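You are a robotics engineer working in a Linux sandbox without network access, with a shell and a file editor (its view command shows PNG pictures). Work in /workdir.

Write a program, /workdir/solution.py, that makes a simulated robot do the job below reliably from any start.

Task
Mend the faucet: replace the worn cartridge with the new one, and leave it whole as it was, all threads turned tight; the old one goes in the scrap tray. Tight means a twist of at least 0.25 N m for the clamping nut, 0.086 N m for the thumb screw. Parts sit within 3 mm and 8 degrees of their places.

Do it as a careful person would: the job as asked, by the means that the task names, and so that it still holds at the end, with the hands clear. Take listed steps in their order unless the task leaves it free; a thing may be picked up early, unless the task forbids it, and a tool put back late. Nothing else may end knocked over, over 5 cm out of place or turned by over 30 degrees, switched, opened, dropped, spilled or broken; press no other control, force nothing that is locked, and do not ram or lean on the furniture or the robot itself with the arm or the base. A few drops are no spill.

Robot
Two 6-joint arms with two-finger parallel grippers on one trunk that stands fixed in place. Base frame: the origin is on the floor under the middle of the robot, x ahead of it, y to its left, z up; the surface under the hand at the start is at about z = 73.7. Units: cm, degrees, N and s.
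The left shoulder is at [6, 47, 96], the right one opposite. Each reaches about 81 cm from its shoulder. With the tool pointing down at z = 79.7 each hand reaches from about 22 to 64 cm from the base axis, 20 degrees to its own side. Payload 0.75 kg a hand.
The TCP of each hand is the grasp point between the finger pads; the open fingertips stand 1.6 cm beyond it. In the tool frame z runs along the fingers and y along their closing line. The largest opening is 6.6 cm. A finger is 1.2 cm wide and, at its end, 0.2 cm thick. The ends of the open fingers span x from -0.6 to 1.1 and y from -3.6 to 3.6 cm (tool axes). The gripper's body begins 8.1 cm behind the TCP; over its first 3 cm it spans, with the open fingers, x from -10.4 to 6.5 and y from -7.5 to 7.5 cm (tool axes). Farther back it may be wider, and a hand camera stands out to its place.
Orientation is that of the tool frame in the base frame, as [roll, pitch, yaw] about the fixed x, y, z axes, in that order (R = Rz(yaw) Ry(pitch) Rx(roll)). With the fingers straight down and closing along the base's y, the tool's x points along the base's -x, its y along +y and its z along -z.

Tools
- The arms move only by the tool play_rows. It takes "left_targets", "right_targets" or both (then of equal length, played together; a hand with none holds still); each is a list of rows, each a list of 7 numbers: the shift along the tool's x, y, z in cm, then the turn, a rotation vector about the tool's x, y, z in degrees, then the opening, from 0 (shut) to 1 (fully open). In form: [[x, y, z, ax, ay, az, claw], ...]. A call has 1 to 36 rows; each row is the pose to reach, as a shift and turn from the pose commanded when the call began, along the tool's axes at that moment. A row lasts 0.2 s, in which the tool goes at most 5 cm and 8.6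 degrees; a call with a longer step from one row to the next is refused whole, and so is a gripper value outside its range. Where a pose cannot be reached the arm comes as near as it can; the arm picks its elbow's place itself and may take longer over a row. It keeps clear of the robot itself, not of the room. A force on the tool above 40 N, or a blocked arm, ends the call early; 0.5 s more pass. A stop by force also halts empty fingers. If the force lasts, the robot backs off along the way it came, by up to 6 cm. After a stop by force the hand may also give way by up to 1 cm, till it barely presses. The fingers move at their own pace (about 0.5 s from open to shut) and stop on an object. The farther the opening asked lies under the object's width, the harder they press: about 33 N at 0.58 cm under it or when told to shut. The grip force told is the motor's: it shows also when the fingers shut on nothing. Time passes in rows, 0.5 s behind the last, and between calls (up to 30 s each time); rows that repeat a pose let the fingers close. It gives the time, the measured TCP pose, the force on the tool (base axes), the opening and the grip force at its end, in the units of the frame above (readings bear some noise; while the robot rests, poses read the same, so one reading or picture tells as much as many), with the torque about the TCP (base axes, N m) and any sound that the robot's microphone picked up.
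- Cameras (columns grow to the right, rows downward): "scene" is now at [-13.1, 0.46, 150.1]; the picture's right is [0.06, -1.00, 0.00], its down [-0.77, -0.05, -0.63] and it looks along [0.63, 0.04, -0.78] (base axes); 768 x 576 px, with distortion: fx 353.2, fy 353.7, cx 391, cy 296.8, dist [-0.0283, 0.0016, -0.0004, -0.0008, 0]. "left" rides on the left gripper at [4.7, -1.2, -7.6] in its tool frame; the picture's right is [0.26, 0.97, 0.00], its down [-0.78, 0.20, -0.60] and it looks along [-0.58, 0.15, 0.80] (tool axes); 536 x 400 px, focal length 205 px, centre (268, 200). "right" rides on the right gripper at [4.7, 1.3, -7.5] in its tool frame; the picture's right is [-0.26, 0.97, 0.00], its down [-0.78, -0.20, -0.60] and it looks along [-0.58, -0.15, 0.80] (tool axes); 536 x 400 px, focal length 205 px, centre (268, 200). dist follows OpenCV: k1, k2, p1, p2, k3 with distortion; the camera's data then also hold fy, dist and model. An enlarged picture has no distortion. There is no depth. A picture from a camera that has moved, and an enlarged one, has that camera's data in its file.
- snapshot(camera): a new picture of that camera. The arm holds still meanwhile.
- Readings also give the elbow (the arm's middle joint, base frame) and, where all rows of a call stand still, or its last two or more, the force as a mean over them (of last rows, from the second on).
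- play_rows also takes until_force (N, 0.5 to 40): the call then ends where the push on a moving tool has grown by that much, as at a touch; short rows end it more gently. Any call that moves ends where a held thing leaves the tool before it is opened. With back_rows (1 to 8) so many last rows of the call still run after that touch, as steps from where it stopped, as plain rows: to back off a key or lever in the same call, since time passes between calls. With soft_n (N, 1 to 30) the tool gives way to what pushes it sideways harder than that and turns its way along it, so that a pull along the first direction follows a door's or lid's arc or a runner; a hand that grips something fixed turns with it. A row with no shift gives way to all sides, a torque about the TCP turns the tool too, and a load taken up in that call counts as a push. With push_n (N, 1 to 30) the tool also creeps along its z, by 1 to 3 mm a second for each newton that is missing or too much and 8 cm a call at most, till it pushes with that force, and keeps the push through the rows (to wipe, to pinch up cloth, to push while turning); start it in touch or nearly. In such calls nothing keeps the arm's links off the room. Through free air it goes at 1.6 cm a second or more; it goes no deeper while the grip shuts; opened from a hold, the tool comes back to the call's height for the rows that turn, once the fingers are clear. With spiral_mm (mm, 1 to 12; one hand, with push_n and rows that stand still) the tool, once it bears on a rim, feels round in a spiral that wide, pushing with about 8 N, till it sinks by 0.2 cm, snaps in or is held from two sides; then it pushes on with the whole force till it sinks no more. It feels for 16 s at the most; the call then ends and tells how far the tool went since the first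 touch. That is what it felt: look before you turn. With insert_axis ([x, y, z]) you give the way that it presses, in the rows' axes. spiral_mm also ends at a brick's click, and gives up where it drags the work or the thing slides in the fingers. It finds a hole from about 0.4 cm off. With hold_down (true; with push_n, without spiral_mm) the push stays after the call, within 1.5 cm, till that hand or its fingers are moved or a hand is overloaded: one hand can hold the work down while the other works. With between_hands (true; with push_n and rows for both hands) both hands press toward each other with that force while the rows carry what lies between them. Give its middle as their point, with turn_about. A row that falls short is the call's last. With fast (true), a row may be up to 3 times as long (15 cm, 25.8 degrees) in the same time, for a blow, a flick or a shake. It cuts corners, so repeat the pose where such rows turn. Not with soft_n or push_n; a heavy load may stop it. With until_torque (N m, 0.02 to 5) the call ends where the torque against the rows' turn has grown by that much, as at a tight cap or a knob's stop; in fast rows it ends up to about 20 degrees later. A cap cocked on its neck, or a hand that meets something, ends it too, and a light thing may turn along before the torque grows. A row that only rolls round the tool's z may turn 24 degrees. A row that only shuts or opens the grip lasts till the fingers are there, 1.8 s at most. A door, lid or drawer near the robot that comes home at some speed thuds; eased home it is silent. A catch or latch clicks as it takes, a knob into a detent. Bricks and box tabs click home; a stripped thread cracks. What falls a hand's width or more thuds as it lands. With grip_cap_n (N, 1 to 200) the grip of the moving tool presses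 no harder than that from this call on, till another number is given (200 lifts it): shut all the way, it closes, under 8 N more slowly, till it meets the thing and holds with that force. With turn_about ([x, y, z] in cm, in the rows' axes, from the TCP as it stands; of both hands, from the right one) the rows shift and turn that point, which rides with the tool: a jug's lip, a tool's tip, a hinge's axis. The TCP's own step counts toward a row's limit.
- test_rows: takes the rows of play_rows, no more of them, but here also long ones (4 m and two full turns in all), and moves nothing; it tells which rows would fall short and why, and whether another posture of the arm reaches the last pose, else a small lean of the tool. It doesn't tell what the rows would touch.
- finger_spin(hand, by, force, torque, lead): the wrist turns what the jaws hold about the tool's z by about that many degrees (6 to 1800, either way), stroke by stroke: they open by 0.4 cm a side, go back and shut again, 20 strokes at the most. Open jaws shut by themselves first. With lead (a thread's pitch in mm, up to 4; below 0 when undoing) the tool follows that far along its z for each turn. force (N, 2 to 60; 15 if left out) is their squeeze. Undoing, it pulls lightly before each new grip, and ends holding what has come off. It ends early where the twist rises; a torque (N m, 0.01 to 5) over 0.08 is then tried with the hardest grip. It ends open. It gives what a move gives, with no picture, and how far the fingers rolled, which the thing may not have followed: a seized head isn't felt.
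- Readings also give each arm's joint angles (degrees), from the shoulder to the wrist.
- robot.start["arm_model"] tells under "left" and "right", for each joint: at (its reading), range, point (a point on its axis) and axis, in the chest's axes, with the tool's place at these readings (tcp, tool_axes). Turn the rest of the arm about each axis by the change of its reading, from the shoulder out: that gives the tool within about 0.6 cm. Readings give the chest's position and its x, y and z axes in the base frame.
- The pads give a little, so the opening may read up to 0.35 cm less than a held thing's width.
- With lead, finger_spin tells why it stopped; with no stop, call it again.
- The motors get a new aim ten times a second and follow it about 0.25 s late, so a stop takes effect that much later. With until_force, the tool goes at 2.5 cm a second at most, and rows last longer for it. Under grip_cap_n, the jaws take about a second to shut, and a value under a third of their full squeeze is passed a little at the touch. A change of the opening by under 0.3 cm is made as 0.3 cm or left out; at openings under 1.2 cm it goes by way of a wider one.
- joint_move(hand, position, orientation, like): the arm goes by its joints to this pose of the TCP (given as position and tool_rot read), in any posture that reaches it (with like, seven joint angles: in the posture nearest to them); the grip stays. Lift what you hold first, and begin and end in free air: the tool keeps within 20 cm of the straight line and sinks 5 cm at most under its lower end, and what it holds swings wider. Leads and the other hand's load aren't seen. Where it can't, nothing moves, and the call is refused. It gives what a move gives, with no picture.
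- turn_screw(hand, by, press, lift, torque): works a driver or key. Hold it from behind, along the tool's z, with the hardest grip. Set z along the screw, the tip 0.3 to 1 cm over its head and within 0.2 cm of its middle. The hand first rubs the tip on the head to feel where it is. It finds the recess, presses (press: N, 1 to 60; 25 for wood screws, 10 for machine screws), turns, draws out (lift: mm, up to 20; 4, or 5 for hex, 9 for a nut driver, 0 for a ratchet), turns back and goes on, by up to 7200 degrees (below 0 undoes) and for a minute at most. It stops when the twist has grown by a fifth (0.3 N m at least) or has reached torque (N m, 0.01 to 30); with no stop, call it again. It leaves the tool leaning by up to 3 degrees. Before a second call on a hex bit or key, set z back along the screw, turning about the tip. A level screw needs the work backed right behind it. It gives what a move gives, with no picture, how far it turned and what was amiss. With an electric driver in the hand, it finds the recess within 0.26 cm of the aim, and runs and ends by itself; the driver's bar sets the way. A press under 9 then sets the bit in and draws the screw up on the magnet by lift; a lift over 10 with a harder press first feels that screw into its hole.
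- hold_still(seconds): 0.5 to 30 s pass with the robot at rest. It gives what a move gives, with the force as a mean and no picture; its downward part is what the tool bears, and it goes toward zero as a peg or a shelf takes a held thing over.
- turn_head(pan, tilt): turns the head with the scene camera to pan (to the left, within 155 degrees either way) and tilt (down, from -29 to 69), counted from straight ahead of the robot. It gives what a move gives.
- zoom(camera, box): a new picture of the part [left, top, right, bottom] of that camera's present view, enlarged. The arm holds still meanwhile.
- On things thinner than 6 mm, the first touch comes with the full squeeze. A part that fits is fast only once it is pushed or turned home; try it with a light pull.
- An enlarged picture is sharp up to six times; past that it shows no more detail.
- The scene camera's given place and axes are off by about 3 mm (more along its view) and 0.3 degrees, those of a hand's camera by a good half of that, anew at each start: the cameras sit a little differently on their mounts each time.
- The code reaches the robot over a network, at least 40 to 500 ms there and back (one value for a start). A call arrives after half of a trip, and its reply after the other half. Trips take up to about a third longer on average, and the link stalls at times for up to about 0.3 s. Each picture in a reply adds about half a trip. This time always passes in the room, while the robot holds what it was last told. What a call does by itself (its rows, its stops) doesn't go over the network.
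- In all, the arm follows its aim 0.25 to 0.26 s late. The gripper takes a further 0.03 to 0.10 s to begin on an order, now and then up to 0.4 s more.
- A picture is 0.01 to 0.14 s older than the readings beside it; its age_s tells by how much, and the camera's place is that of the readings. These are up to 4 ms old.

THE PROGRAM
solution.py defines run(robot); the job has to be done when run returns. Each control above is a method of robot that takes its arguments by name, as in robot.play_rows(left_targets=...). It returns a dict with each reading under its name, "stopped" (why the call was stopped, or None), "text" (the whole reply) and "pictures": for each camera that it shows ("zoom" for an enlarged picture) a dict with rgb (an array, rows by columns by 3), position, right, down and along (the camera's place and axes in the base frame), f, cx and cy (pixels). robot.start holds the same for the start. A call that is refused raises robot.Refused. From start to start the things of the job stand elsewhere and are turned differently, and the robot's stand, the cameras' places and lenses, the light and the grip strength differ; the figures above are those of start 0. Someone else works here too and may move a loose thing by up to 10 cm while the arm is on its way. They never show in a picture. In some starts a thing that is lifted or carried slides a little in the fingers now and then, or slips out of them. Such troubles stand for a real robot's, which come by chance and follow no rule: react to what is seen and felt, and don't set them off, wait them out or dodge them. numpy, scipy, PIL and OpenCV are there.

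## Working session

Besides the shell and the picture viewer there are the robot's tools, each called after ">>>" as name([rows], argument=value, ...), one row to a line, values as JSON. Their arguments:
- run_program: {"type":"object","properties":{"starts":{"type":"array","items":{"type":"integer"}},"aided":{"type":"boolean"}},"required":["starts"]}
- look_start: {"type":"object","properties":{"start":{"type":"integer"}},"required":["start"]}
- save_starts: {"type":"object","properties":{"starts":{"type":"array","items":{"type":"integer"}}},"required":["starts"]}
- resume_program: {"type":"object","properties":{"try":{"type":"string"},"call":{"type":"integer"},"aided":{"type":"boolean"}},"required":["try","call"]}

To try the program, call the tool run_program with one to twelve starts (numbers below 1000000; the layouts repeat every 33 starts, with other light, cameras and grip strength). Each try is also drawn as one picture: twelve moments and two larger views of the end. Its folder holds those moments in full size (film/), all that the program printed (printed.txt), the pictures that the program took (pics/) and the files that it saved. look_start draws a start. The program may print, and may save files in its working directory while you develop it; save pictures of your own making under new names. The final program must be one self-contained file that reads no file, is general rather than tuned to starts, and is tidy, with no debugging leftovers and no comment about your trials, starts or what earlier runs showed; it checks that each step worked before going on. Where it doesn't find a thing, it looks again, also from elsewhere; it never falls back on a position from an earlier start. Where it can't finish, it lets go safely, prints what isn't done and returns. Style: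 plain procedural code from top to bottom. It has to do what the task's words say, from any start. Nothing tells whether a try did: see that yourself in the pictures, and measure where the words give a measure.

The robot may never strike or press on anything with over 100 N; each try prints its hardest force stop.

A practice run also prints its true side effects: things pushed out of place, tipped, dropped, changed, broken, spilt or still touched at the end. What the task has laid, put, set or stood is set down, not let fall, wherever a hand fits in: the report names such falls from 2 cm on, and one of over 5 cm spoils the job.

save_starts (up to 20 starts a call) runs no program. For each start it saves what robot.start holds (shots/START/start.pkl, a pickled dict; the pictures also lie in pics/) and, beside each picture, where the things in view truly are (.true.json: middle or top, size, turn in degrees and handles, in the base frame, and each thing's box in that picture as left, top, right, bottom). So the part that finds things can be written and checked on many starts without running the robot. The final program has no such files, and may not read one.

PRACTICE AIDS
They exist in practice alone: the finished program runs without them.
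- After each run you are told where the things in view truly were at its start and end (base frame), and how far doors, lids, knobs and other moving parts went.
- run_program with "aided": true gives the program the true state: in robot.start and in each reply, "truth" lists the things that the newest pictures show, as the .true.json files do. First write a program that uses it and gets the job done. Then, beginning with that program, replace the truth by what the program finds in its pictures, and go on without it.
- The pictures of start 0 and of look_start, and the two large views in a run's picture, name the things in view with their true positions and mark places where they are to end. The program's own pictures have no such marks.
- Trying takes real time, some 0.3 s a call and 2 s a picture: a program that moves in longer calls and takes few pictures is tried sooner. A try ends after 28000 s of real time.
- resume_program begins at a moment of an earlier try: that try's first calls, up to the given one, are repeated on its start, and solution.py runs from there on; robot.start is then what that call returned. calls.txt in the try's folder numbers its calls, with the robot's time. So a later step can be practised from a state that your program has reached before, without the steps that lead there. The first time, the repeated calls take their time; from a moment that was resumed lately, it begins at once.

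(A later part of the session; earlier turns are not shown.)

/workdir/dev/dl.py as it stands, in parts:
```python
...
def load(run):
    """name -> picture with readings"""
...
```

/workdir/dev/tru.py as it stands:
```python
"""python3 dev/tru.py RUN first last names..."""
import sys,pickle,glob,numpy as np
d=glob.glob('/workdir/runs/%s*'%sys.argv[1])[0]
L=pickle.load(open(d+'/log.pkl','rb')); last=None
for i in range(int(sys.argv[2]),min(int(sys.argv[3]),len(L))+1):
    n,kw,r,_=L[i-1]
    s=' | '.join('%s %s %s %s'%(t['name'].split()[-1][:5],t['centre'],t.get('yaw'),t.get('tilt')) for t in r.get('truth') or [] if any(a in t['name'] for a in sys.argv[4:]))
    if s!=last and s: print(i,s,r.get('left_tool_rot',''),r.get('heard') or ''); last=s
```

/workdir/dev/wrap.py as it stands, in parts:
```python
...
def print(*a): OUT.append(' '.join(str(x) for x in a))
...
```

>>> run_program(starts=[48,58,4,32,33,34,37,38,39,40,41,42], aided=true)

```text
start 48: the program ran to its end; ended at 1214 s after 680 calls; force stops 0; side effects: none; picture: runs/046_start48/film.png
truly, at the start (base frame, cm): new cartridge middle [48.9, -7.7, 78.0], turned -68.0 degrees; faucet lever middle [52.4, 8.0, 93.4], turned -121.0 degrees; dome shroud middle [55.3, 6.3, 89.8], turned -121.0 degrees; thumb screw middle [55.3, 6.3, 94.4], turned -121.0 degrees; scrap top [36.3, -15.3, 75.1], turned 27.0 degrees; scrap tray middle [36.3, -15.3, 76.1], turned 27.0 degrees; leaflet middle [61.0, -24.6, 88.0], turned -134.0 degrees
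truly, at the end (base frame, cm): faucet lever middle [52.5, 8.0, 93.4], turned -121.0 degrees; dome shroud middle [55.3, 6.3, 89.8], turned -120.0 degrees; thumb screw middle [55.3, 6.3, 94.4], turned 73.0 degrees; worn cartridge middle [36.4, -15.2, 78.4], turned -149.0 degrees; scrap top [36.3, -15.3, 75.1], turned 27.0 degrees; dehumidifier switch middle [30.4, -49.9, 73.9], turned to -0.0 degrees (shut 0.0, open 50.0)
truly, parts that move: dehumidifier switch turns from 0 (shut) to 50 (open) degrees: -0 at the start, -0 to -0 on the way, -0 at the end; humidity dial turns from 0 (shut) to 180 (open) degrees: 0 at the start, 0 to 0 on the way, 0 at the end
calls 680 pictures 70 real 1129 s

start 58: the program ran to its end; ended at 1516 s after 855 calls; force stops 0; side effects: none; picture: runs/046_start58/film.png
truly, at the start (base frame, cm): new cartridge middle [36.9, 4.7, 76.9], turned -169.0 degrees; faucet lever middle [51.9, 0.2, 92.4], turned -136.0 degrees; dome shroud middle [54.2, -2.2, 88.8], turned -136.0 degrees; thumb screw middle [54.2, -2.2, 93.4], turned -136.0 degrees; scrap top [29.9, -23.0, 74.0], turned -46.0 degrees; scrap tray middle [29.9, -23.0, 75.0], turned -46.0 degrees; leaflet middle [56.2, -33.9, 86.9], turned -135.0 degrees
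truly, at the end (base frame, cm): new cartridge middle [54.2, -2.2, 89.5], turned -136.0 degrees; faucet lever middle [51.7, 0.0, 92.4], turned -131.0 degrees; dome shroud middle [54.2, -2.2, 88.9], turned -126.0 degrees; thumb screw middle [54.2, -2.2, 93.4], turned 72.0 degrees; worn cartridge middle [30.7, -22.2, 77.4], turned -59.0 degrees; scrap top [29.9, -23.0, 74.0], turned -46.0 degrees; leaflet middle [56.2, -33.9, 86.9], turned -135.0 degrees; scrap tray middle [29.9, -23.0, 75.0], turned -46.0 degrees
[132] MISHAP the lever doesn't come off
[652] MISHAP something holds the hand up
calls 855 pictures 77 real 1501 s

start 4: the program ran to its end; ended at 1216 s after 737 calls; force stops 0; side effects: tp lever on the floor; tp screw on the floor; tp lever does not stay where it was left; picture: runs/046_start4/film.png
truly, at the start (base frame, cm): new cartridge middle [43.4, -14.9, 76.5], turned -100.0 degrees; faucet lever middle [43.8, 0.0, 92.0], turned -126.0 degrees; dome shroud middle [46.5, -2.0, 88.4], turned -126.0 degrees; thumb screw middle [46.5, -2.0, 93.0], turned -126.0 degrees; scrap top [28.3, -23.1, 73.6], turned -146.0 degrees; scrap tray middle [28.3, -23.1, 74.6], turned -146.0 degrees; leaflet middle [57.1, -21.5, 86.5], turned -125.0 degrees
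truly, at the end (base frame, cm): new cartridge middle [46.4, -1.9, 89.1], turned -124.0 degrees; faucet lever middle [63.2, 28.6, 1.3], turned -149.0 degrees; clamping nut middle [46.5, -2.0, 88.2], turned -68.0 degrees; dome shroud middle [46.5, -2.0, 88.4], turned -127.0 degrees; thumb screw middle [61.6, 32.0, 0.6], turned 26.0 degrees; worn cartridge middle [29.2, -23.3, 77.0], turned -105.0 degrees; scrap top [28.3, -23.1, 73.6], turned -146.0 degrees; scrap tray middle [28.3, -23.1, 74.6], turned -146.0 degrees
truly, parts that move: dehumidifier switch turns from 0 (shut) to 50 (open) degrees: -0 at the start, -0 to -0 on the way, -0 at the end
[291] MISHAP the nut is no longer where it was
[552] MISHAP the screw slipped out of the fingers
[582] MISHAP the lever didn't sit right
[597] MISHAP the lever is no longer where it was
[612] MISHAP the lever is no longer where it was
[627] MISHAP the lever lies otherwise than it seemed
[630] MISHAP the lever lies otherwise than it seemed
[645] MISHAP the fingers didn't get hold of the lever
[645] MISHAP the lever lies out of reach
[658] MISHAP the lever is no longer where it was
[679] MISHAP the lever lies out of reach
[698] MISHAP the lever lies out of reach
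[718] MISHAP the lever lies out of reach
[737] MISHAP the lever lies out of reach
STUCK too many tries failed
calls 737 pictures 171 real 1373 s

start 32: the program ran to its end; ended at 830 s after 469 calls; force stops 0; side effects: none; picture: runs/046_start32/film.png
truly, at the start (base frame, cm): new cartridge middle [44.0, -3.5, 77.2], turned -154.0 degrees; faucet lever middle [37.8, 13.2, 92.6], turned -96.0 degrees; dome shroud middle [41.1, 12.9, 89.0], turned -96.0 degrees; thumb screw middle [41.1, 12.9, 93.6], turned -96.0 degrees; scrap top [31.5, -15.3, 74.3], turned -82.0 degrees; scrap tray middle [31.5, -15.3, 75.3], turned -82.0 degrees; drilled block middle [28.1, 34.3, 75.0], turned -96.0 degrees; leaflet middle [63.3, -10.5, 87.1], turned -94.0 degrees
truly, at the end (base frame, cm): faucet lever middle [37.8, 13.3, 92.6], turned -97.0 degrees; dome shroud middle [41.1, 12.9, 89.0], turned -73.0 degrees; thumb screw middle [41.1, 12.9, 93.6], turned 74.0 degrees; worn cartridge middle [32.2, -15.8, 77.6], turned -180.0 degrees; scrap top [31.5, -15.3, 74.3], turned -82.0 degrees; drilled block middle [28.1, 34.3, 75.0], turned -96.0 degrees
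truly, parts that move: dehumidifier switch turns from 0 (shut) to 50 (open) degrees: -0 at the start, -0 to -0 on the way, -0 at the end
calls 469 pictures 63 real 760 s

start 33: the program ran to its end; ended at 868 s after 472 calls; force stops 0; side effects: none; picture: runs/046_start33/film.png
truly, at the start (base frame, cm): new cartridge middle [24.6, 6.8, 78.2], turned -55.0 degrees; faucet lever middle [35.5, 14.4, 93.6], turned -96.0 degrees; dome shroud middle [38.8, 14.0, 90.0], turned -96.0 degrees; thumb screw middle [38.8, 14.0, 94.6], turned -96.0 degrees; scrap top [33.6, -10.4, 75.3], turned 138.0 degrees; scrap tray middle [33.6, -10.4, 76.3], turned 138.0 degrees; leaflet middle [58.4, -4.1, 88.1], turned -107.0 degrees; drilled block middle [26.0, 35.5, 76.0], turned -96.0 degrees
truly, at the end (base frame, cm): faucet lever middle [35.6, 14.3, 93.6], turned -97.0 degrees; dome shroud middle [38.8, 14.0, 90.0], turned -114.0 degrees; thumb screw middle [38.8, 14.0, 94.6], turned 49.0 degrees; worn cartridge middle [33.8, -10.5, 78.6], turned -164.0 degrees; scrap top [33.6, -10.4, 75.3], turned 138.0 degrees; drilled block middle [26.0, 35.5, 76.0], turned -96.0 degrees; dehumidifier switch middle [39.9, -47.4, 74.1], turned to -0.0 degrees (shut 0.0, open 50.0); humidity dial middle [38.0, -70.4, 73.9], turned to 0.0 degrees (shut 0.0, open 180.0)
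truly, parts that move: dehumidifier switch turns from 0 (shut) to 50 (open) degrees: -0 at the start, -0 to -0 on the way, -0 at the end; humidity dial turns from 0 (shut) to 180 (open) degrees: 0 at the start, 0 to 0 on the way, 0 at the end
calls 472 pictures 63 real 825 s

start 34: the program ran to its end; ended at 907 s after 565 calls; force stops 0; side effects: none; picture: runs/046_start34/film.png
truly, at the start (base frame, cm): new cartridge middle [35.8, -12.0, 76.9], turned 45.0 degrees; faucet lever middle [40.3, 10.8, 92.3], turned -90.0 degrees; dome shroud middle [43.6, 10.8, 88.8], turned -90.0 degrees; thumb screw middle [43.6, 10.8, 93.3], turned -90.0 degrees; scrap top [41.4, -21.2, 74.0], turned 0.0 degrees; drilled block middle [28.7, 30.9, 74.7], turned -90.0 degrees; scrap tray middle [41.4, -21.2, 75.0], turned 0.0 degrees
truly, at the end (base frame, cm): faucet lever middle [40.3, 10.7, 92.3], turned -90.0 degrees; dome shroud middle [43.6, 10.8, 88.8], turned -65.0 degrees; thumb screw middle [43.6, 10.8, 93.3], turned -99.0 degrees; worn cartridge middle [42.2, -21.4, 77.3], turned 90.0 degrees; scrap top [41.4, -21.2, 74.0], turned 0.0 degrees; drilled block middle [28.7, 30.9, 74.7], turned -90.0 degrees
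truly, parts that move: dehumidifier switch turns from 0 (shut) to 50 (open) degrees: -0 at the start, -0 to -0 on the way, -0 at the end
calls 565 pictures 73 real 888 s

start 37: the program ran to its end; ended at 749 s after 446 calls; force stops 0; side effects: none; picture: runs/046_start37/film.png
truly, at the start (base frame, cm): new cartridge middle [41.3, 20.2, 76.9], turned -55.0 degrees; faucet lever middle [31.0, 30.9, 92.3], turned -81.0 degrees; dome shroud middle [34.2, 31.5, 88.7], turned -81.0 degrees; thumb screw middle [34.2, 31.5, 93.3], turned -81.0 degrees; scrap top [36.3, 3.7, 74.0], turned -101.0 degrees; humidity dial middle [55.0, -50.3, 72.6], turned to 0.0 degrees (shut 0.0, open 180.0); dehumidifier switch middle [51.0, -27.7, 72.8], turned to -0.0 degrees (shut 0.0, open 50.0); leaflet middle [55.6, 25.1, 86.8], turned -80.0 degrees; drilled block middle [16.4, 48.9, 74.7], turned -81.0 degrees
truly, at the end (base frame, cm): faucet lever middle [30.9, 31.1, 92.3], turned -84.0 degrees; dome shroud middle [34.2, 31.5, 88.7], turned -119.0 degrees; thumb screw middle [34.2, 31.5, 93.3], turned 87.0 degrees; worn cartridge middle [36.6, 3.4, 77.3], turned -104.0 degrees; scrap top [36.3, 3.7, 74.0], turned -101.0 degrees; drilled block middle [16.4, 48.9, 74.7], turned -81.0 degrees; leaflet middle [55.6, 25.1, 86.8], turned -80.0 degrees
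truly, parts that move: humidity dial turns from 0 (shut) to 180 (open) degrees: 0 at the start, 0 to 0 on the way, 0 at the end; dehumidifier switch turns from 0 (shut) to 50 (open) degrees: -0 at the start, -0 to -0 on the way, -0 at the end
calls 446 pictures 63 real 689 s

start 38: the program ran to its end; ended at 890 s after 525 calls; force stops 0; side effects: none; picture: runs/046_start38/film.png
truly, at the start (base frame, cm): new cartridge middle [42.1, -5.9, 77.5], turned 66.0 degrees; faucet lever middle [41.8, 14.7, 93.0], turned -80.0 degrees; dome shroud middle [45.0, 15.3, 89.4], turned -80.0 degrees; thumb screw middle [45.0, 15.3, 94.0], turned -80.0 degrees; scrap top [48.8, -16.5, 74.6], turned 10.0 degrees; drilled block middle [26.7, 32.3, 75.3], turned -80.0 degrees; scrap tray middle [48.8, -16.5, 75.6], turned 10.0 degrees
truly, at the end (base frame, cm): faucet lever middle [41.9, 14.4, 93.0], turned -73.0 degrees; dome shroud middle [45.0, 15.3, 89.4], turned -76.0 degrees; thumb screw middle [45.0, 15.3, 94.0], turned 72.0 degrees; worn cartridge middle [49.1, -16.0, 77.9], turned -75.0 degrees; scrap top [48.8, -16.5, 74.6], turned 10.0 degrees; drilled block middle [26.7, 32.3, 75.3], turned -80.0 degrees
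truly, parts that move: dehumidifier switch turns from 0 (shut) to 50 (open) degrees: -0 at the start, -0 to -0 on the way, -0 at the end
calls 525 pictures 70 real 841 s

start 39: the program ran to its end; ended at 967 s after 592 calls; force stops 0; side effects: none; picture: runs/046_start39/film.png
truly, at the start (base frame, cm): new cartridge middle [38.8, -5.7, 77.2], turned 153.0 degrees; faucet lever middle [41.8, 6.2, 92.7], turned -104.0 degrees; dome shroud middle [45.0, 5.4, 89.1], turned -104.0 degrees; thumb screw middle [45.0, 5.4, 93.6], turned -104.0 degrees; scrap top [32.6, -18.7, 74.3], turned -52.0 degrees; scrap tray middle [32.6, -18.7, 75.3], turned -52.0 degrees; drilled block middle [35.4, 28.5, 75.0], turned -104.0 degrees
truly, at the end (base frame, cm): faucet lever middle [42.2, 6.0, 89.7], turned -110.0 degrees; dome shroud middle [45.0, 5.4, 89.1], turned -102.0 degrees; thumb screw middle [42.1, 6.5, 93.1], turned 65.0 degrees; worn cartridge middle [33.1, -19.0, 77.6], turned -179.0 degrees; scrap top [32.6, -18.7, 74.3], turned -52.0 degrees; dehumidifier switch middle [37.1, -55.6, 73.1], turned to -0.0 degrees (shut 0.0, open 50.0); drilled block middle [35.4, 28.5, 75.0], turned -104.0 degrees
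truly, parts that move: dehumidifier switch turns from 0 (shut) to 50 (open) degrees: -0 at the start, -0 to -0 on the way, -0 at the end
[449] MISHAP the screw slipped out of the fingers
[455] MISHAP the lever isn't on the faucet
[471] MISHAP the lever lies out of reach
[482] MISHAP the lever lies out of reach
[493] MISHAP the lever lies out of reach
[504] MISHAP the lever lies out of reach
[515] MISHAP the lever lies out of reach
[526] MISHAP the lever lies out of reach
[537] MISHAP the lever lies out of reach
[548] MISHAP the lever lies out of reach
[559] MISHAP the lever lies out of reach
[570] MISHAP the lever lies out of reach
[581] MISHAP the lever lies out of reach
[592] MISHAP the lever lies out of reach
STUCK too many tries failed
calls 592 pictures 192 real 985 s

start 40: the program ran to its end; ended at 920 s after 509 calls; force stops 0; side effects: tp lever is still touched; picture: runs/046_start40/film.png
truly, at the start (base frame, cm): new cartridge middle [34.1, 4.7, 78.2], turned 155.0 degrees; faucet lever middle [34.9, 18.9, 93.6], turned -87.0 degrees; dome shroud middle [38.2, 19.1, 90.0], turned -87.0 degrees; thumb screw middle [38.2, 19.1, 94.6], turned -87.0 degrees; scrap top [37.8, -13.0, 75.3], turned 3.0 degrees; scrap tray middle [37.8, -13.0, 76.3], turned 3.0 degrees; drilled block middle [22.3, 38.3, 76.0], turned -87.0 degrees; leaflet middle [64.5, -2.3, 88.1], turned -85.0 degrees
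truly, at the end (base frame, cm): new cartridge middle [38.2, 19.1, 90.8], turned -85.0 degrees; faucet lever middle [35.5, 43.7, 83.0], turned -179.0 degrees; clamping nut middle [38.2, 19.1, 89.8], turned -24.0 degrees; dome shroud middle [38.2, 19.1, 90.0], turned -19.0 degrees; thumb screw middle [47.6, 43.1, 76.1], turned -20.0 degrees; worn cartridge middle [38.4, -13.5, 78.6], turned -151.0 degrees; scrap top [37.8, -13.0, 75.3], turned 3.0 degrees; drilled block middle [22.3, 38.3, 76.0], turned -87.0 degrees; dehumidifier switch middle [48.7, -41.5, 74.1], turned to -0.0 degrees (shut 0.0, open 50.0)
truly, parts that move: dehumidifier switch turns from 0 (shut) to 50 (open) degrees: -0 at the start, -0 to -0 on the way, -0 at the end
[356] MISHAP the lever slipped out of the fingers
[384] MISHAP the lever had fallen over
[392] MISHAP the lever lies otherwise than it seemed
[413] MISHAP the lever finds no footing there
[420] MISHAP the lever finds no footing there
[427] MISHAP the lever finds no footing there
[436] MISHAP the lever finds no footing there
[442] MISHAP the lever finds no footing there
[450] MISHAP the lever finds no footing there
[457] MISHAP the lever finds no footing there
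[465] MISHAP the lever finds no footing there
[473] MISHAP the lever finds no footing there
[481] MISHAP the lever finds no footing there
[489] MISHAP the lever finds no footing there
STUCK too many tries failed
calls 509 pictures 80 real 867 s

start 41: the program ran to its end; ended at 801 s after 450 calls; force stops 0; side effects: none; picture: runs/046_start41/film.png
truly, at the start (base frame, cm): new cartridge middle [46.7, -4.0, 77.6], turned -115.0 degrees; faucet lever middle [38.3, 14.8, 93.0], turned -95.0 degrees; dome shroud middle [41.7, 14.5, 89.4], turned -95.0 degrees; thumb screw middle [41.7, 14.5, 94.0], turned -95.0 degrees; scrap top [36.7, -17.2, 74.7], turned -5.0 degrees; scrap tray middle [36.7, -17.2, 75.7], turned -5.0 degrees; drilled block middle [28.6, 35.8, 75.4], turned -95.0 degrees; leaflet middle [63.2, -9.5, 87.6], turned -97.0 degrees
truly, at the end (base frame, cm): faucet lever middle [38.3, 14.8, 93.0], turned -97.0 degrees; dome shroud middle [41.7, 14.5, 89.4], turned -115.0 degrees; thumb screw middle [41.7, 14.5, 94.0], turned 74.0 degrees; worn cartridge middle [37.5, -17.9, 78.0], turned -135.0 degrees; scrap top [36.7, -17.2, 74.7], turned -5.0 degrees; drilled block middle [28.6, 35.8, 75.4], turned -95.0 degrees; dehumidifier switch middle [43.4, -47.0, 73.5], turned to -0.0 degrees (shut 0.0, open 50.0)
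truly, parts that move: dehumidifier switch turns from 0 (shut) to 50 (open) degrees: -0 at the start, -0 to -0 on the way, -0 at the end
calls 450 pictures 63 real 742 s

start 42: the program ran to its end; ended at 1107 s after 590 calls; force stops 1, the hardest at 53 N; side effects: tp screw is still touched; picture: runs/046_start42/film.png
truly, at the start (base frame, cm): new cartridge middle [41.6, 0.9, 76.7], turned -126.0 degrees; faucet lever middle [38.1, 15.0, 92.1], turned -87.0 degrees; dome shroud middle [41.4, 15.1, 88.6], turned -87.0 degrees; thumb screw middle [41.4, 15.1, 93.1], turned -87.0 degrees; scrap top [41.0, -16.9, 73.8], turned 3.0 degrees; scrap tray middle [41.0, -16.9, 74.8], turned 3.0 degrees; drilled block middle [25.5, 34.4, 74.5], turned -87.0 degrees
truly, at the end (base frame, cm): new cartridge middle [41.4, 15.2, 89.3], turned -86.0 degrees; faucet lever middle [21.8, 10.3, 75.0], turned 118.0 degrees; dome shroud middle [41.4, 15.1, 88.6], turned -63.0 degrees; thumb screw middle [30.2, 39.6, 77.7], turned 178.0 degrees; worn cartridge middle [42.0, -17.2, 77.1], turned -88.0 degrees; scrap top [41.0, -16.9, 73.8], turned 3.0 degrees; drilled block middle [25.5, 34.4, 74.5], turned -87.0 degrees; dehumidifier switch middle [51.9, -45.4, 72.6], turned to -0.0 degrees (shut 0.0, open 50.0)
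truly, parts that move: dehumidifier switch turns from 0 (shut) to 50 (open) degrees: -0 at the start, -0 to -0 on the way, -0 at the end
[427] MISHAP the fingers didn't get hold of the screw
[443] MISHAP the fingers didn't get hold of the screw
[448] MISHAP the screw isn't on the faucet
[507] MISHAP something holds the hand up
[513] MISHAP something holds the hand up
[519] MISHAP something holds the hand up
[525] MISHAP something holds the hand up
[531] MISHAP something holds the hand up
[537] MISHAP something holds the hand up
[542] MISHAP something holds the hand up
[547] MISHAP something holds the hand up
[553] MISHAP something holds the hand up
[559] MISHAP something holds the hand up
[565] MISHAP something holds the hand up
[571] MISHAP something holds the hand up
[577] MISHAP something holds the hand up
[583] MISHAP something holds the hand up
STUCK too many tries failed
calls 590 pictures 127 real 1034 s
```

```bash
cd /workdir && for s in 39 42; do echo "=== $s"; n=$(grep -n "checkpoint .* install lever" runs/046_start$s/dev.txt | head -1 | cut -d: -f1); sed -n "$n,$((n+48))p" runs/046_start$s/dev.txt | cut -c1-165; done
```

```text
=== 39
== checkpoint 407 install lever
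   loose lever 0.67 [49.73 27.42 73.59] change [ 0.19 -0.04  0.  ] [ 0.39  0.1  -0.01]
   loose lever 0.75 [49.62 27.45 73.63] change [-0.11  0.04  0.04] [ 0.32 -0.06  0.05]
[416] grasp lever t 796.5 [49.46 27.47 75.86] z [ 8.97 -4.28] yaw -23.4 F [-9.25, 3.92, 4.0] T [0.17, 0.05, -0.05] w 3.78 33.3
   hold lever 0.75 [0.17 0.02 2.24] change [-0.06 -0.02  0.01] [-0.03  0.12  0.04]
     true faucet lever [46.6, 27.8, 77.9] -103.0 1 [76.2, 79.5]
   hold lever 0.69 [0.17 0.02 2.24] change [-0.  0.  0.] [-0.04 -0.1   0.03]
   settle 3 [-0.02  0.04 -0.77]
   settle 6 [ 0.11 -0.07 -0.26]
      down 0 0 [-0.01  0.07  1.56] [7.8, -7.3, 4.1] [41.8, 6.2, 94.2]
      down 0 0 [-0.04  0.06  0.67] [2.6, -2.8, 3.7] [41.8, 6.2, 93.3]
      down 0 0 [-0.04 -0.05  0.11] [12.6, -12.5, 6.4] [41.8, 5.9, 93.6]
   insert lever 0 0.11
     true faucet lever [41.8, 5.9, 93.6] -100.0 4 [91.7, 95.5]
      down 5 0 [ 0.05 -0.07 -0.42] [-12.1, 12.4, 4.6] [41.7, 5.9, 93.1]
     true faucet lever [41.7, 6.0, 93.1] -102.0 7 [90.9, 95.2]
   seat lever 0.67 [ 0.03 -0.03  0.82] [ 4.74 -4.89  1.88] [0.21 0.21 0.31 0.24 0.2  0.3  0.27 0.25 0.57 0.33 0.31 0.31 0.41 0.64 0.35 0.33]
     true faucet lever [41.7, 6.0, 93.0] -102.0 7 [90.9, 95.2]
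strokes screw 10 -82 18
   sight 0.52 [-0.05 -0.14 -0.09  0.58 -0.56  0.05] [-0.04 -0.12 -0.08  0.53 -0.5   0.04]
[447] grasp screw t 847.3 [45.1   5.65 96.39] z [ -1.48 -10.28] yaw -96.1 F [-1.36, 0.67, -1.17] T [0.06, 0.25, -0.02] w 1.71 34.5
   [448] play_rows stopped in row 3 (left hand): the held thing left the tool; the commanded pose is now the  []
Trying again: the screw slipped out of the fingers
[449] MISHAP the screw slipped out of the fingers
== checkpoint 449 install lever
   seat lever 0.16 [-0.04  0.12  0.12] [-3.   -3.48 12.21] [0.11 0.1  0.1  0.08 0.12 0.09 0.12 0.11 0.08 0.12 0.08 0.11 0.11 0.08 0.12 0.06]
     true faucet lever [42.2, 6.0, 89.7] -110.0 78 [84.3, 95.2]
Trying again: the lever isn't on the faucet
[455] MISHAP the lever isn't on the faucet
== checkpoint 455 install lever
   seat lever 0.12 [-0.01  0.04  0.41] [ 4.05 -2.8  12.04] [0.11 0.09 0.09 0.07 0.11 0.09 0.1  0.09 0.07 0.11 0.07 0.11 0.09 0.07 0.11 0.06]
     true faucet lever [42.2, 6.0, 89.7] -110.0 78 [84.3, 95.2]
   spots [(0.43, array([34.5 , 27.  , 73.48])), (0.43, array([36.  , 30.5 , 73.48])), (0.39, array([25.5 , 47.  , 73.48])), (0.21, array([64.  ,  9.  , 73.48])), (0.
   match lever 0.23 [34.36 26.05 76.28]
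   match lever 0.21 [35.29 28.84 75.86]
   match lever 0.23 [24.53 45.81 75.28]
   match lever 0.27 [63.2   7.67 72.57]
   match lever 0.17 [52.11 10.39 79.78]
   match lever 0.58 [60.44 -1.78 73.42]
   match lever 0.55 [71.66 -2.52 75.06]
   match lever 0.26 [70.52 51.24 77.08]
   match lever 0.35 [43.43  6.25 91.41]
located lever [60.44 -1.78 73.42] tilt 91.47480769578986
     true faucet lever [42.2, 6.0, 89.7] -110.0 78 [84.3, 95.2]
Trying again: the lever lies out of reach
[471] MISHAP the lever lies out of reach
== checkpoint 471 install lever
   spots [(0.43, array([34.5 , 27.  , 73.48])), (0.43, array([36.  , 30.5 , 73.48])), (0.19, array([64.5 ,  9.  , 73.48])), (0.52, array([25.5 , 47.5 , 73.48])), (0.
   match lever 0.22 [34.36 26.06 76.26]
=== 42
== checkpoint 388 install lever
   loose lever 0.70 [43.77 36.56 73.31] change [ 0.32  0.14 -0.13] [ 0.7  -0.61 -0.01]
   loose lever 0.70 [43.69 36.55 73.32] change [-0.06  0.01  0.01] [ 0.   -0.07 -0.01]
[398] grasp lever t 760.0 [43.66 36.55 75.34] z [-0.27 -0.06] yaw 14.6 F [-1.63, -0.12, 3.58] T [0.18, 0.16, -0.03] w 3.76 33.3
   hold lever 0.70 [-0.07  0.03  2.  ] change [-0.04  0.04 -0.01] [-0.11  0.02 -0.31]
     true faucet lever [40.9, 34.1, 77.9] -53.0 0 [76.3, 79.5]
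   hold lever 0.72 [-0.05  0.02  2.03] change [ 0.02 -0.01  0.03] [ 0.29  0.61 -0.05]
      down 0 0 [ 0.07 -0.03  1.86] [1.2, -1.0, 5.7] [38.2, 14.9, 94.0]
      down 0 0 [0.08 0.02 1.2 ] [1.9, -0.8, 5.9] [38.3, 14.8, 93.7]
      down 0 0 [0.07 0.   0.87] [2.2, -1.0, 11.7] [38.2, 14.9, 93.3]
      down 0 0 [0.07 0.   0.7 ] [-0.1, -0.2, 10.9] [38.2, 14.9, 93.1]
      down 6 0 [ 0.12 -0.1   0.21] [-4.4, 3.1, -2.2] [38.0, 14.7, 92.2]
      down 0 0 [ 0.19 -0.08  0.12] [2.5, -3.0, 14.6] [38.1, 14.6, 92.2]
      down 6 0 [ 0.23 -0.02 -0.29] [-4.4, 3.2, 0.4] [38.0, 14.6, 92.2]
   insert lever 0 -0.29
     true faucet lever [38.0, 14.6, 92.2] -80.0 4 [90.2, 94.2]
      down 5 0 [ 0.27 -0.06 -0.54] [-0.9, 2.4, 3.8] [38.0, 14.6, 92.2]
     true faucet lever [38.0, 14.7, 92.3] -83.0 3 [90.5, 94.2]
   seat lever 0.69 [ 0.02 -0.02  0.49] [-0.41 -2.58  4.18] [0.23 0.22 0.27 0.37 0.24 0.42 0.4  0.46 0.68 0.49 0.42 0.41 0.46 0.68 0.49 0.42]
     true faucet lever [38.0, 14.7, 92.3] -83.0 3 [90.5, 94.2]
strokes screw 0 -134 46
   sight 0.58 [-0.12 -0.    0.03 -0.01 -0.43  0.07] [-0.1  -0.    0.02 -0.   -0.37  0.06]
[426] grasp screw t 817.8 [42.45 16.24 95.21] z [0.02 0.44] yaw -130.5 F [-1.48, 2.79, 3.09] T [0.1, 0.26, -0.06] w 0.0 25.9
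Trying again: the fingers didn't get hold of the screw
[427] MISHAP the fingers didn't get hold of the screw
== checkpoint 427 install lever
   seat screw 0.51 [-0.01  0.04  0.18] [ 2.96 -4.02  0.01] [0.46 0.46 0.46 0.24 0.18 0.34 0.33 0.34 0.33 0.32 0.24 0.15 0.15 0.17 0.17 0.17]
     true thumb screw [40.8, 15.1, 93.7] 101.0 4 [92.3, 95.0]
   seat lever 0.72 [0.   0.06 0.57] [ 3.77 -6.07  3.62] [0.32 0.31 0.41 0.61 0.38 0.33 0.32 0.37 0.63 0.43 0.32 0.32 0.35 0.56 0.37 0.32]
     true faucet lever [38.0, 14.8, 92.1] -84.0 7 [89.8, 94.4]
strokes screw 0 -134 46
   sight 0.55 [-0.01 -0.02 -0.02 -0.02  0.1   0.07] [-0.   -0.02 -0.02 -0.02  0.08  0.06]
[442] grasp screw t 845.0 [42.16 16.13 95.24] z [-0.32  0.48] yaw -130.6 F [-1.9, 4.17, 3.02] T [0.04, -0.07, -0.03] w 0.0 25.5
Trying again: the fingers didn't get hold of the screw
[443] MISHAP the fingers didn't get hold of the screw
== checkpoint 443 install lever
   seat screw 0.26 [ 0.   -0.05  2.78] [-0.53 -3.52 -0.01] [0.18 0.06 0.06 0.07 0.08 0.14 0.21 0.21 0.21 0.16 0.17 0.18 0.19 0.23 0.23 0.23]
     true thumb screw [40.4, 15.3, 94.0] 97.0 26 [92.4, 95.6]
Trying again: the screw isn't on the faucet
[448] MISHAP the screw isn't on the faucet
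== checkpoint 448 install lever
   seat lever 0.68 [ 0.02 -0.01  0.2 ] [ 0.3  -2.9   1.68] [0.41 0.44 0.68 0.47 0.44 0.41 0.43 0.48 0.47 0.43 0.41 0.35 0.49 0.37 0.34 0.24]
     true faucet lever [38.0, 14.9, 92.0] -86.0 3 [90.1, 93.9]
== checkpoint 452 tighten screw
   seat screw 0.26 [ 0.   -0.05  2.79] [-0.48 -3.49 -0.  ] [0.19 0.06 0.06 0.07 0.08 0.17 0.21 0.21 0.21 0.16 0.17 0.17 0.19 0.24 0.23 0.23]
     true thumb screw [40.4, 15.3, 94.0] 97.0 26 [92.4, 95.6]
   spots [(0.48, array([26.  , 33.  , 73.28])), (0.48, array([26.5 , 36.5 , 73.28])), (0.39, array([79.5 , 41.  , 73.28])), (0.42, array([79.5 , 52.  , 73.28])), (0.
   match screw 0.23 [23.96 34.02 72.92]
   match screw 0.24 [25.23 38.64 73.81]
```

```bash
cd /workdir && python3 dev/tru.py 046_start39 416 436 "thumb screw" "faucet lever" | cut -c1-80; echo; python3 dev/tru.py 046_start42 398 416 "thumb screw" "faucet lever" | cut -c1-80; echo;  s=4; n=$(grep -n "checkpoint .* install lever" runs/046_start$s/dev.txt | head -1 | cut -d: -f1); sed -n "$n,$((n+26))p" runs/046_start$s/dev.txt | cut -c1-165; python3 dev/tru.py 046_start4/ 522 540 "thumb screw" "faucet lever" | cut -c1-80
```

```text
416 lever [46.7, 27.7, 75.5] -103.0 0 | screw [50.0, 26.9, 76.5] 39.0 0 [-178.5,
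417 lever [46.6, 27.8, 77.9] -103.0 1 | screw [49.9, 27.0, 78.8] 39.0 1 [-178.4,
419 lever [41.8, 6.1, 95.2] -104.0 0 | screw [45.1, 5.3, 96.2] 37.0 0 [-177.5, 1
421 lever [41.7, 6.1, 95.1] -105.0 1 | screw [45.0, 5.2, 96.0] 37.0 1 [-177.2, 1
422 lever [41.8, 6.3, 94.8] -104.0 1 | screw [45.1, 5.4, 95.7] 37.0 1 [-177.2, 1
423 lever [41.8, 6.2, 94.2] -105.0 0 | screw [45.1, 5.3, 95.2] 37.0 0 [-177.3, 1
424 lever [41.9, 6.1, 95.4] -104.0 1 | screw [45.2, 5.2, 96.4] 37.0 1 [-177.0, 1
425 lever [41.8, 6.1, 94.7] -104.0 1 | screw [45.1, 5.2, 95.7] 37.0 1 [-177.0, 1
426 lever [41.9, 6.1, 94.7] -104.0 1 | screw [45.2, 5.2, 95.7] 37.0 1 [-177.0, 1
427 lever [41.9, 6.2, 94.9] -104.0 1 | screw [45.2, 5.3, 95.9] 37.0 1 [-177.0, 1
428 lever [41.8, 6.2, 94.2] -104.0 0 | screw [45.1, 5.4, 95.1] 37.0 0 [-177.2, 1
429 lever [41.8, 6.2, 93.3] -104.0 0 | screw [45.1, 5.4, 94.3] 37.0 0 [-177.1, 1
430 lever [41.8, 5.9, 93.6] -100.0 4 | screw [45.1, 5.7, 94.4] 51.0 1 [-177.1, 1
431 lever [41.7, 5.9, 93.1] -100.0 2 | screw [44.9, 5.7, 94.4] 55.0 2 [-177.1, 1
432 lever [41.7, 5.9, 93.1] -100.0 3 | screw [44.9, 5.7, 94.4] 54.0 4 [-177.2, 1
433 lever [41.7, 6.0, 93.1] -102.0 7 | screw [44.8, 5.6, 94.4] 53.0 8 [-177.1, 1
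434 lever [41.7, 6.0, 93.1] -102.0 6 | screw [44.8, 5.6, 94.4] 53.0 8 [-176.9, 1
435 lever [41.7, 6.0, 93.0] -102.0 7 | screw [44.8, 5.6, 94.4] 53.0 9 [-177.9, 3

398 lever [40.7, 34.1, 75.0] -53.0 0 | screw [43.4, 36.1, 76.0] 124.0 0 [-178.9,
399 lever [40.9, 34.1, 77.9] -53.0 0 | screw [43.6, 36.1, 78.9] 124.0 0 [-178.8,
401 lever [38.1, 15.0, 94.9] -87.0 0 | screw [41.5, 15.2, 95.9] 91.0 0 [-178.6, 
403 lever [38.1, 14.9, 94.5] -87.0 1 | screw [41.4, 15.1, 95.6] 90.0 1 [-178.5, 
404 lever [38.2, 14.9, 94.0] -87.0 1 | screw [41.6, 15.1, 95.0] 90.0 1 [-178.6, 
405 lever [38.3, 14.8, 93.7] -85.0 5 | screw [41.7, 15.1, 94.3] 92.0 5 [-178.7, 
406 lever [38.2, 14.9, 93.3] -86.0 4 | screw [41.6, 15.1, 94.0] 91.0 4 [-178.6, 
407 lever [38.2, 14.9, 93.1] -86.0 4 | screw [41.6, 15.1, 93.8] 91.0 4 [-178.6, 
408 lever [38.0, 14.7, 92.2] -82.0 4 | screw [40.8, 15.1, 93.4] 105.0 3 [-178.6,
409 lever [38.1, 14.6, 92.2] -81.0 5 | screw [40.8, 15.1, 93.4] 104.0 2 [-178.5,
410 lever [38.0, 14.6, 92.2] -80.0 4 | screw [40.8, 15.2, 93.5] 105.0 1 [-178.8,
411 lever [38.0, 14.6, 92.2] -80.0 5 | screw [40.7, 15.3, 93.5] 109.0 0 [-178.3,
412 lever [38.0, 14.7, 92.1] -81.0 6 | screw [40.7, 15.3, 93.5] 109.0 1 [-178.4,
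413 lever [38.0, 14.7, 92.3] -83.0 3 | screw [40.8, 15.2, 93.6] 102.0 0 [-178.4,

== checkpoint 505 install lever
   loose lever 0.71 [ 34.7  -38.46  73.05] change [ 0.14 -0.01 -0.03] [ 0.31 -0.31  0.16]
   loose lever 0.73 [ 34.69 -38.42  73.1 ] change [-0.01  0.04  0.05] [ 0.05 -0.45  0.01]
[519] grasp lever t 911.2 [ 34.59 -37.91  75.43] z [  7.89 -22.66] yaw -71.4 F [-2.39, -1.99, -1.01] T [0.13, 0.06, -0.07] w 3.72 31.7
   hold lever 0.72 [0.58 0.01 2.28] change [ 0.07  0.1  -0.05] [-1.53 -0.95 -1.06]
     true faucet lever [35.1, -35.0, 77.9] 168.0 1 [76.2, 79.5]
   hold lever 0.73 [0.56 0.02 2.28] change [-0.01  0.   -0.  ] [-0.15 -0.42  0.02]
      down 0 0 [0.02 0.06 1.83] [17.0, 24.0, 3.5] [43.7, 0.0, 93.9]
      down 0 0 [-0.01 -0.06  0.21] [-1.8, -2.6, 1.9] [43.7, 0.0, 92.2]
      down 0 0 [ 0.2  -0.04  0.03] [15.5, 21.1, 0.4] [43.7, 0.0, 92.0]
      down 6 0 [ 0.32 -0.05 -0.05] [15.4, 20.7, 1.6] [43.6, 0.0, 92.0]
   insert lever 0 -0.05
     true faucet lever [43.6, 0.0, 92.0] -125.0 6 [89.9, 94.1]
      down 5 0 [ 0.34 -0.04 -0.23] [14.8, 21.8, 1.8] [43.6, 0.0, 92.0]
     true faucet lever [43.6, 0.0, 92.1] -125.0 5 [90.1, 94.1]
   seat lever 0.64 [-0.01  0.05  0.78] [ 4.78 -5.08  0.88] [0.2  0.2  0.25 0.22 0.17 0.27 0.32 0.61 0.61 0.27 0.3  0.3  0.61 0.61 0.32 0.29]
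     true faucet lever [43.6, 0.0, 92.4] -125.0 6 [90.2, 94.5]
strokes screw 25 39 129
   sight 0.52 [-0.11 -0.09 -0.19  0.76 -0.78  0.14] [-0.09 -0.08 -0.18  0.71 -0.73  0.12]
[550] grasp screw t 967.7 [46.4  -2.07 95.67] z [24.21  1.04] yaw 3.7 F [6.4, 8.4, -0.69] T [0.32, -0.18, 0.21] w 1.75 32.5
   [551] play_rows stopped in row 12 (right hand): the held thing left the tool; the commanded pose is now th []
Trying again: the screw slipped out of the fingers
[552] MISHAP the screw slipped out of the fingers
== checkpoint 552 install lever
   seat lever 0.67 [-0.    0.03  0.78] [ 4.98 -5.19  0.31] [0.19 0.2  0.26 0.22 0.16 0.26 0.31 0.64 0.36 0.25 0.35 0.3  0.64 0.64 0.36 0.29]
     true faucet lever [43.6, 0.0, 92.4] -126.0 6 [90.3, 94.5]
strokes screw 25 34 129Traceback (most recent call last):
  File "/workdir/dev/tru.py", line 4, in <module>
    L=pickle.load(open(d+'/log.pkl','rb')); last=None
                  ~~~~^^^^^^^^^^^^^^^^^^^
FileNotFoundError: [Errno 2] No such file or directory: '/workdir/runs/046_start4/film/log.pkl'
```

```bash
cd /workdir && cat > dev/w1.py <<'EOF'
import sys,pickle,glob,numpy as np,os,re
rows=[]
for d in sorted(glob.glob('/workdir/runs/*')):
    if not os.path.exists(d+'/log.pkl'): continue
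    try: L=pickle.load(open(d+'/log.pkl','rb'))
    except Exception: continue
    T={}; seq=[]
    for i,l in enumerate(L):
        r=l[2]
        for t in r.get('truth') or []: T[t['name']]=t
        if all(n in T for n in('thumb screw','faucet lever','dome shroud','new cartridge')):
            seq.append((i+1,np.array(T['thumb screw']['centre']),T['thumb screw'].get('yaw'),T['faucet lever'],np.array(T['dome shroud']['centre']),np.array(T['new cartridge']['centre']),T['new cartridge'].get('yaw')))
    away=False
    for k,(i,s,sy,lev,dome,new,ny) in enumerate(seq):
        off=s-dome-[0,0,4.57]
        if np.hypot(*(np.array(lev['centre'])-dome)[:2])>8 and dome[2]>85 or (lev['centre'][2]-dome[2]>5.6 and dome[2]>85): away=True
        if away and dome[2]>85 and np.hypot(*off[:2])<1.5 and off[2]<0.85 and lev['centre'][2]-dome[2]<4.5:
            away=False
            pre=seq[k-1]; post=seq[min(k+7,len(seq)-1)]
            po=post[1]-dome-[0,0,4.57]; isnew=np.hypot(*(new-dome)[:2])<1
            rows.append((d[-12:].split('/')[-1],i,isnew,np.round(pre[1]-dome-[0,0,4.57],1),np.round(off,1),np.round(po,1),(pre[2]-lev['yaw']+180)%360-180,(ny-lev['yaw']+180)%360-180 if isnew else None,pre[3]['tilt']))
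pickle.dump(rows,open('tmp/w1.pkl','wb'))
bad=lambda r: np.hypot(*r[5][:2])>0.25 or r[5][2]>0.55 and r[5][2]<1.2
from collections import Counter
c=Counter((r[0][:3],r[2],bad(r)) for r in rows)
for run in sorted({r[0][:3] for r in rows}): print(run,'worn ok/bad',c[run,False,False],c[run,False,True],'new ok/bad',c[run,True,False],c[run,True,True])
for r in rows:
    if bad(r): print(*r)
EOF
python3 dev/w1.py
```

```text
020 worn ok/bad 3 4 new ok/bad 0 0
025 worn ok/bad 0 0 new ok/bad 2 0
031 worn ok/bad 0 0 new ok/bad 5 0
032 worn ok/bad 0 0 new ok/bad 12 0
033 worn ok/bad 1 0 new ok/bad 0 2
034 worn ok/bad 0 0 new ok/bad 7 1
037 worn ok/bad 56 0 new ok/bad 0 0
038 worn ok/bad 0 0 new ok/bad 9 2
039 worn ok/bad 3 0 new ok/bad 0 0
040 worn ok/bad 2 2 new ok/bad 0 0
041 worn ok/bad 3 3 new ok/bad 0 0
042 worn ok/bad 12 2 new ok/bad 0 0
043 worn ok/bad 0 12 new ok/bad 0 0
046 worn ok/bad 0 0 new ok/bad 7 4
020_start1 5 False [0.2 0.  2. ] [0.  0.  0.1] [0.4 0.  2.2] -3.0 None 1
020_start1 21 False [ 0.  -0.1  2.3] [0.  0.  0.1] [0.3 0.1 2.2] -2.0 None 0
020_start1 30 False [0.1 0.1 2.2] [0.  0.  0.1] [ 0.3 -0.1  2.3] -4.0 None 1
020_start1 54 False [0.1 0.1 2.3] [0.  0.  0.1] [ 0.2 -0.5  1.9] -3.0 None 1
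033_start22 457 True [0.2 0.  1. ] [ 0.2 -0.1  0.7] [-0.5  0.1  0.7] 168.0 -180.0 2
033_start22 493 True [-0.2  0.1  1.2] [-0.3  0.2  0.7] [-0.5  0.1  0.7] 155.0 174.0 3
034_start22 146 True [0.2 0.  1.2] [0.1 0.  0.5] [-0.5  0.1  0.5] 168.0 -179.0 0
038_start32 394 True [-0.1 -0.1  0.8] [0.5 0.  0.4] [0.5 0.  0.5] 165.0 3.0 2
038_start48 552 True [ 0.  -0.1  1. ] [ 0.  -0.1  0.5] [-3.4  1.7  0.6] -40.0 -180.0 3
040_start26 72 False [0.  0.  1.4] [0.  0.  0.6] [0.  0.1 0.9] 177.0 None 0
040_start32 80 False [0.2 0.  0.8] [-0.2  0.1  0.4] [-0.3  0.2  1.3] 178.0 None 5
041_start24 90 False [0.1 0.  0.6] [0.1 0.  0.5] [-0.6  0.6  1.4] -180.0 None 5
041_start26 80 False [-0.1  0.1  1. ] [0.  0.1 0.6] [0.1 0.  0.6] 179.0 None 4
041_start27 80 False [-0.3 -0.1  1. ] [-0.2 -0.1  0.5] [ 0.2 -0.2  0.9] 178.0 None 7
042_start24 106 False [-0.1  0.1  1. ] [-0.5  0.1  0.4] [-0.5  0.1  0.7] 177.0 None 2
042_start24 146 False [-0.3  0.2  1. ] [-0.2  0.2  0.7] [-0.5  0.2  0.7] -156.0 None 1
043_start24 40 False [-0.3  0.2  1.3] [-0.4  0.3  0.7] [-0.5  0.2  0.7] -175.0 None 1
043_start24 67 False [-0.4  0.2  1. ] [-0.3  0.2  0.7] [-0.5  0.2  0.7] -174.0 None 2
043_start24 93 False [-0.4  0.2  1.1] [-0.3  0.2  0.7] [-0.5  0.2  0.7] -175.0 None 2
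043_start24 122 False [-0.4  0.2  1.1] [-0.3  0.2  0.7] [-0.5  0.1  0.7] -174.0 None 2
043_start24 152 False [-0.4  0.2  1.4] [-0.4  0.2  0.8] [-0.5  0.2  0.7] -175.0 None 2
043_start24 181 False [-0.3  0.2  1.2] [-0.3  0.3  0.7] [-0.5  0.3  0.7] -176.0 None 1
043_start24 213 False [-0.5  0.3  1.2] [-0.4  0.2  0.7] [-0.5  0.1  0.7] -175.0 None 3
043_start24 241 False [-0.4  0.2  1.5] [-0.4  0.2  0.8] [-0.5  0.2  0.7] -175.0 None 1
043_start24 269 False [-0.4  0.2  1.5] [-0.4  0.2  0.8] [-0.5  0.1  0.7] -175.0 None 2
043_start24 300 False [-0.3  0.2  1.5] [-0.4  0.2  0.7] [-0.5  0.2  0.7] -175.0 None 1
043_start24 330 False [-0.4  0.2  1.5] [-0.4  0.2  0.7] [-0.5  0.2  0.7] -175.0 None 2
043_start24 357 False [-0.4  0.2  1.5] [-0.4  0.2  0.7] [-0.5  0.1  0.7] -175.0 None 2
046_start34 436 True [ 0.1 -0.1  1. ] [ 0.  -0.1  0.4] [-0.4  0.   0.4] 179.0 -179.0 1
046_start39 429 True [0.1 0.  1.4] [0.1 0.  0.6] [-0.2  0.2  0.7] 141.0 179.0 0
046_start4 530 True [-0.1  0.1  1.8] [0.2 0.1 0.5] [0.2 0.1 0.7] 139.0 -1.0 0
046_start42 408 True [0.2 0.  0.6] [-0.6  0.   0.2] [-0.6  0.1  0.4] 173.0 -3.0 4
```

```bash
cd /workdir && python3 - <<'EOF'
import json,glob,numpy as np,os
out=[]
for s in sorted(int(os.path.basename(d)) for d in glob.glob('shots/*')):
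    T={}
    for f in glob.glob('shots/%d/**/*.true.json'%s,recursive=True):
        j=json.load(open(f))
        for t in (j if isinstance(j,list) else j.get('things',j)):
            T[t['name']]=t
    d=T.get('dome shroud'); b=T.get('drilled block')
    if not d: continue
    a=np.radians(d['yaw']+90); R=np.array([[np.cos(a),-np.sin(a)],[np.sin(a),np.cos(a)]])
    p=np.array(d['centre'][:2])+R@[-14.9,20.05]
    out.append('%d f(%.0f,%.0f) b(%.0f,%.0f)%s'%(s,*d['centre'][:2],*p,'' if b is None else ' seen' if np.hypot(*(p-b['centre'][:2]))<.6 else ' OTHER %s'%b['centre']))
    if s==0: print(b)
print('; '.join(out))
EOF
ls runs/046_start42/pics | sed -n 1,60p | tr '\n' ' '
```

```text
{'name': 'drilled block', 'centre': [26.0, 35.5, 74.8], 'size': [7.0, 4.5, 2.2], 'yaw': -96.0, 'tilt': 0, 'foot_top_z': [73.7, 75.9], 'box': [317, 66, 362, 106]}
0 f(39,14) b(26,35) seen; 1 f(39,16) b(24,36) seen; 2 f(40,8) b(26,29); 3 f(39,16) b(15,21); 4 f(46,-2) b(46,23); 5 f(45,15) b(27,32) seen; 6 f(46,10) b(37,33) seen; 7 f(38,19) b(22,38) seen; 8 f(42,14) b(29,36) seen; 9 f(41,15) b(25,34) seen; 10 f(42,4) b(32,27) seen; 11 f(40,13) b(25,32) seen; 12 f(48,19) b(34,40) seen; 13 f(38,13) b(24,34) seen; 14 f(49,18) b(38,40) seen; 15 f(42,14) b(23,30) seen; 16 f(46,16) b(35,38) seen; 17 f(44,14) b(29,34) seen; 18 f(42,19) b(27,40) seen; 19 f(38,10) b(22,29) seen; 20 f(43,26) b(28,46) seen; 21 f(42,7) b(27,26) seen; 22 f(40,15) b(24,34) seen; 23 f(39,26) b(21,43) seen; 24 f(40,10) b(23,28) seen; 25 f(40,17) b(25,37) seen; 26 f(38,23) b(21,41) seen; 27 f(40,12) b(17,20) seen; 28 f(37,29) b(20,48); 29 f(44,16) b(26,33) seen; 30 f(36,22) b(21,41) seen; 31 f(39,9) b(27,31) seen; 32 f(41,13) b(28,34) seen; 33 f(39,14) b(26,35) seen; 34 f(44,11) b(29,31) seen; 35 f(40,8) b(26,29) seen; 36 f(45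,9) b(31,29) seen; 37 f(34,32) b(16,49) seen; 38 f(45,15) b(27,32) seen; 39 f(45,5) b(35,28) seen; 40 f(38,19) b(22,38) seen; 41 f(42,14) b(29,36) seen; 42 f(41,15) b(25,34) seen; 43 f(42,4) b(32,27); 44 f(40,13) b(25,32) seen; 45 f(48,19) b(34,40) seen; 46 f(43,8) b(29,29) seen; 47 f(49,18) b(38,40) seen; 48 f(55,6) b(53,31); 49 f(46,16) b(35,38) seen; 50 f(44,14) b(29,34) seen; 51 f(42,19) b(27,40) seen; 52 f(44,5) b(27,24) seen; 53 f(43,26) b(28,46) seen; 54 f(42,12) b(26,31) seen; 55 f(40,15) b(24,34) seen; 56 f(39,26) b(21,43); 57 f(40,10) b(23,28) seen; 58 f(54,-2) b(58,22); 59 f(38,23) b(21,41) seen; 60 f(43,10) b(32,32) seen; 61 f(37,29) b(20,48); 62 f(44,16) b(26,33) seen; 63 f(36,22) b(21,41) seen; 64 f(43,4) b(31,26) seen; 65 f(41,13) b(28,34) seen; 69 f(45,9) b(31,29); 70 f(46,-2) b(46,23) seen; 93 f(43,10) b(32,32) seen; 102 f(45,9) b(31,29); 103 f(46,-2) b(46,23); 126 f(43,10) b(32,32) seen; 135 f(39,16) b(14,21); 136 f(46,-2) b(46,23) seen; 159 f(43,10) b(32,32) seen; 169 f(46,-2) b(46,23) seen; 202 f(46,-2) b(46,23) seen; 1000 f(42,4) b(32,27) seen; 5003 f(43,26) b(28,46)
000_left.json 000_left.png 000_right.json 000_right.png 000_scene.json 000_scene.png 005_scene.json 005_scene.png 006_zoom.json 006_zoom.png 007_zoom.json 007_zoom.png 010_scene.json 010_scene.png 011_zoom.json 011_zoom.png 013_scene.json 013_scene.png 014_zoom.json 014_zoom.png 015_zoom.json 015_zoom.png 018_left.json 018_left.png 020_left.json 020_left.png 023_left.json 023_left.png 026_left.json 026_left.png 080_left.json 080_left.png 090_zoom.json 090_zoom.png 093_zoom.json 093_zoom.png 105_left.json 105_left.png 114_zoom.json 114_zoom.png 117_zoom.json 117_zoom.png 127_left.json 127_left.png 175_zoom.json 175_zoom.png 177_zoom.json 177_zoom.png 188_left.json 188_left.png 199_zoom.json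 199_zoom.png 202_zoom.json 202_zoom.png 212_right.json 212_right.png 214_right.json 214_right.png 216_right.json 216_right.png 
```

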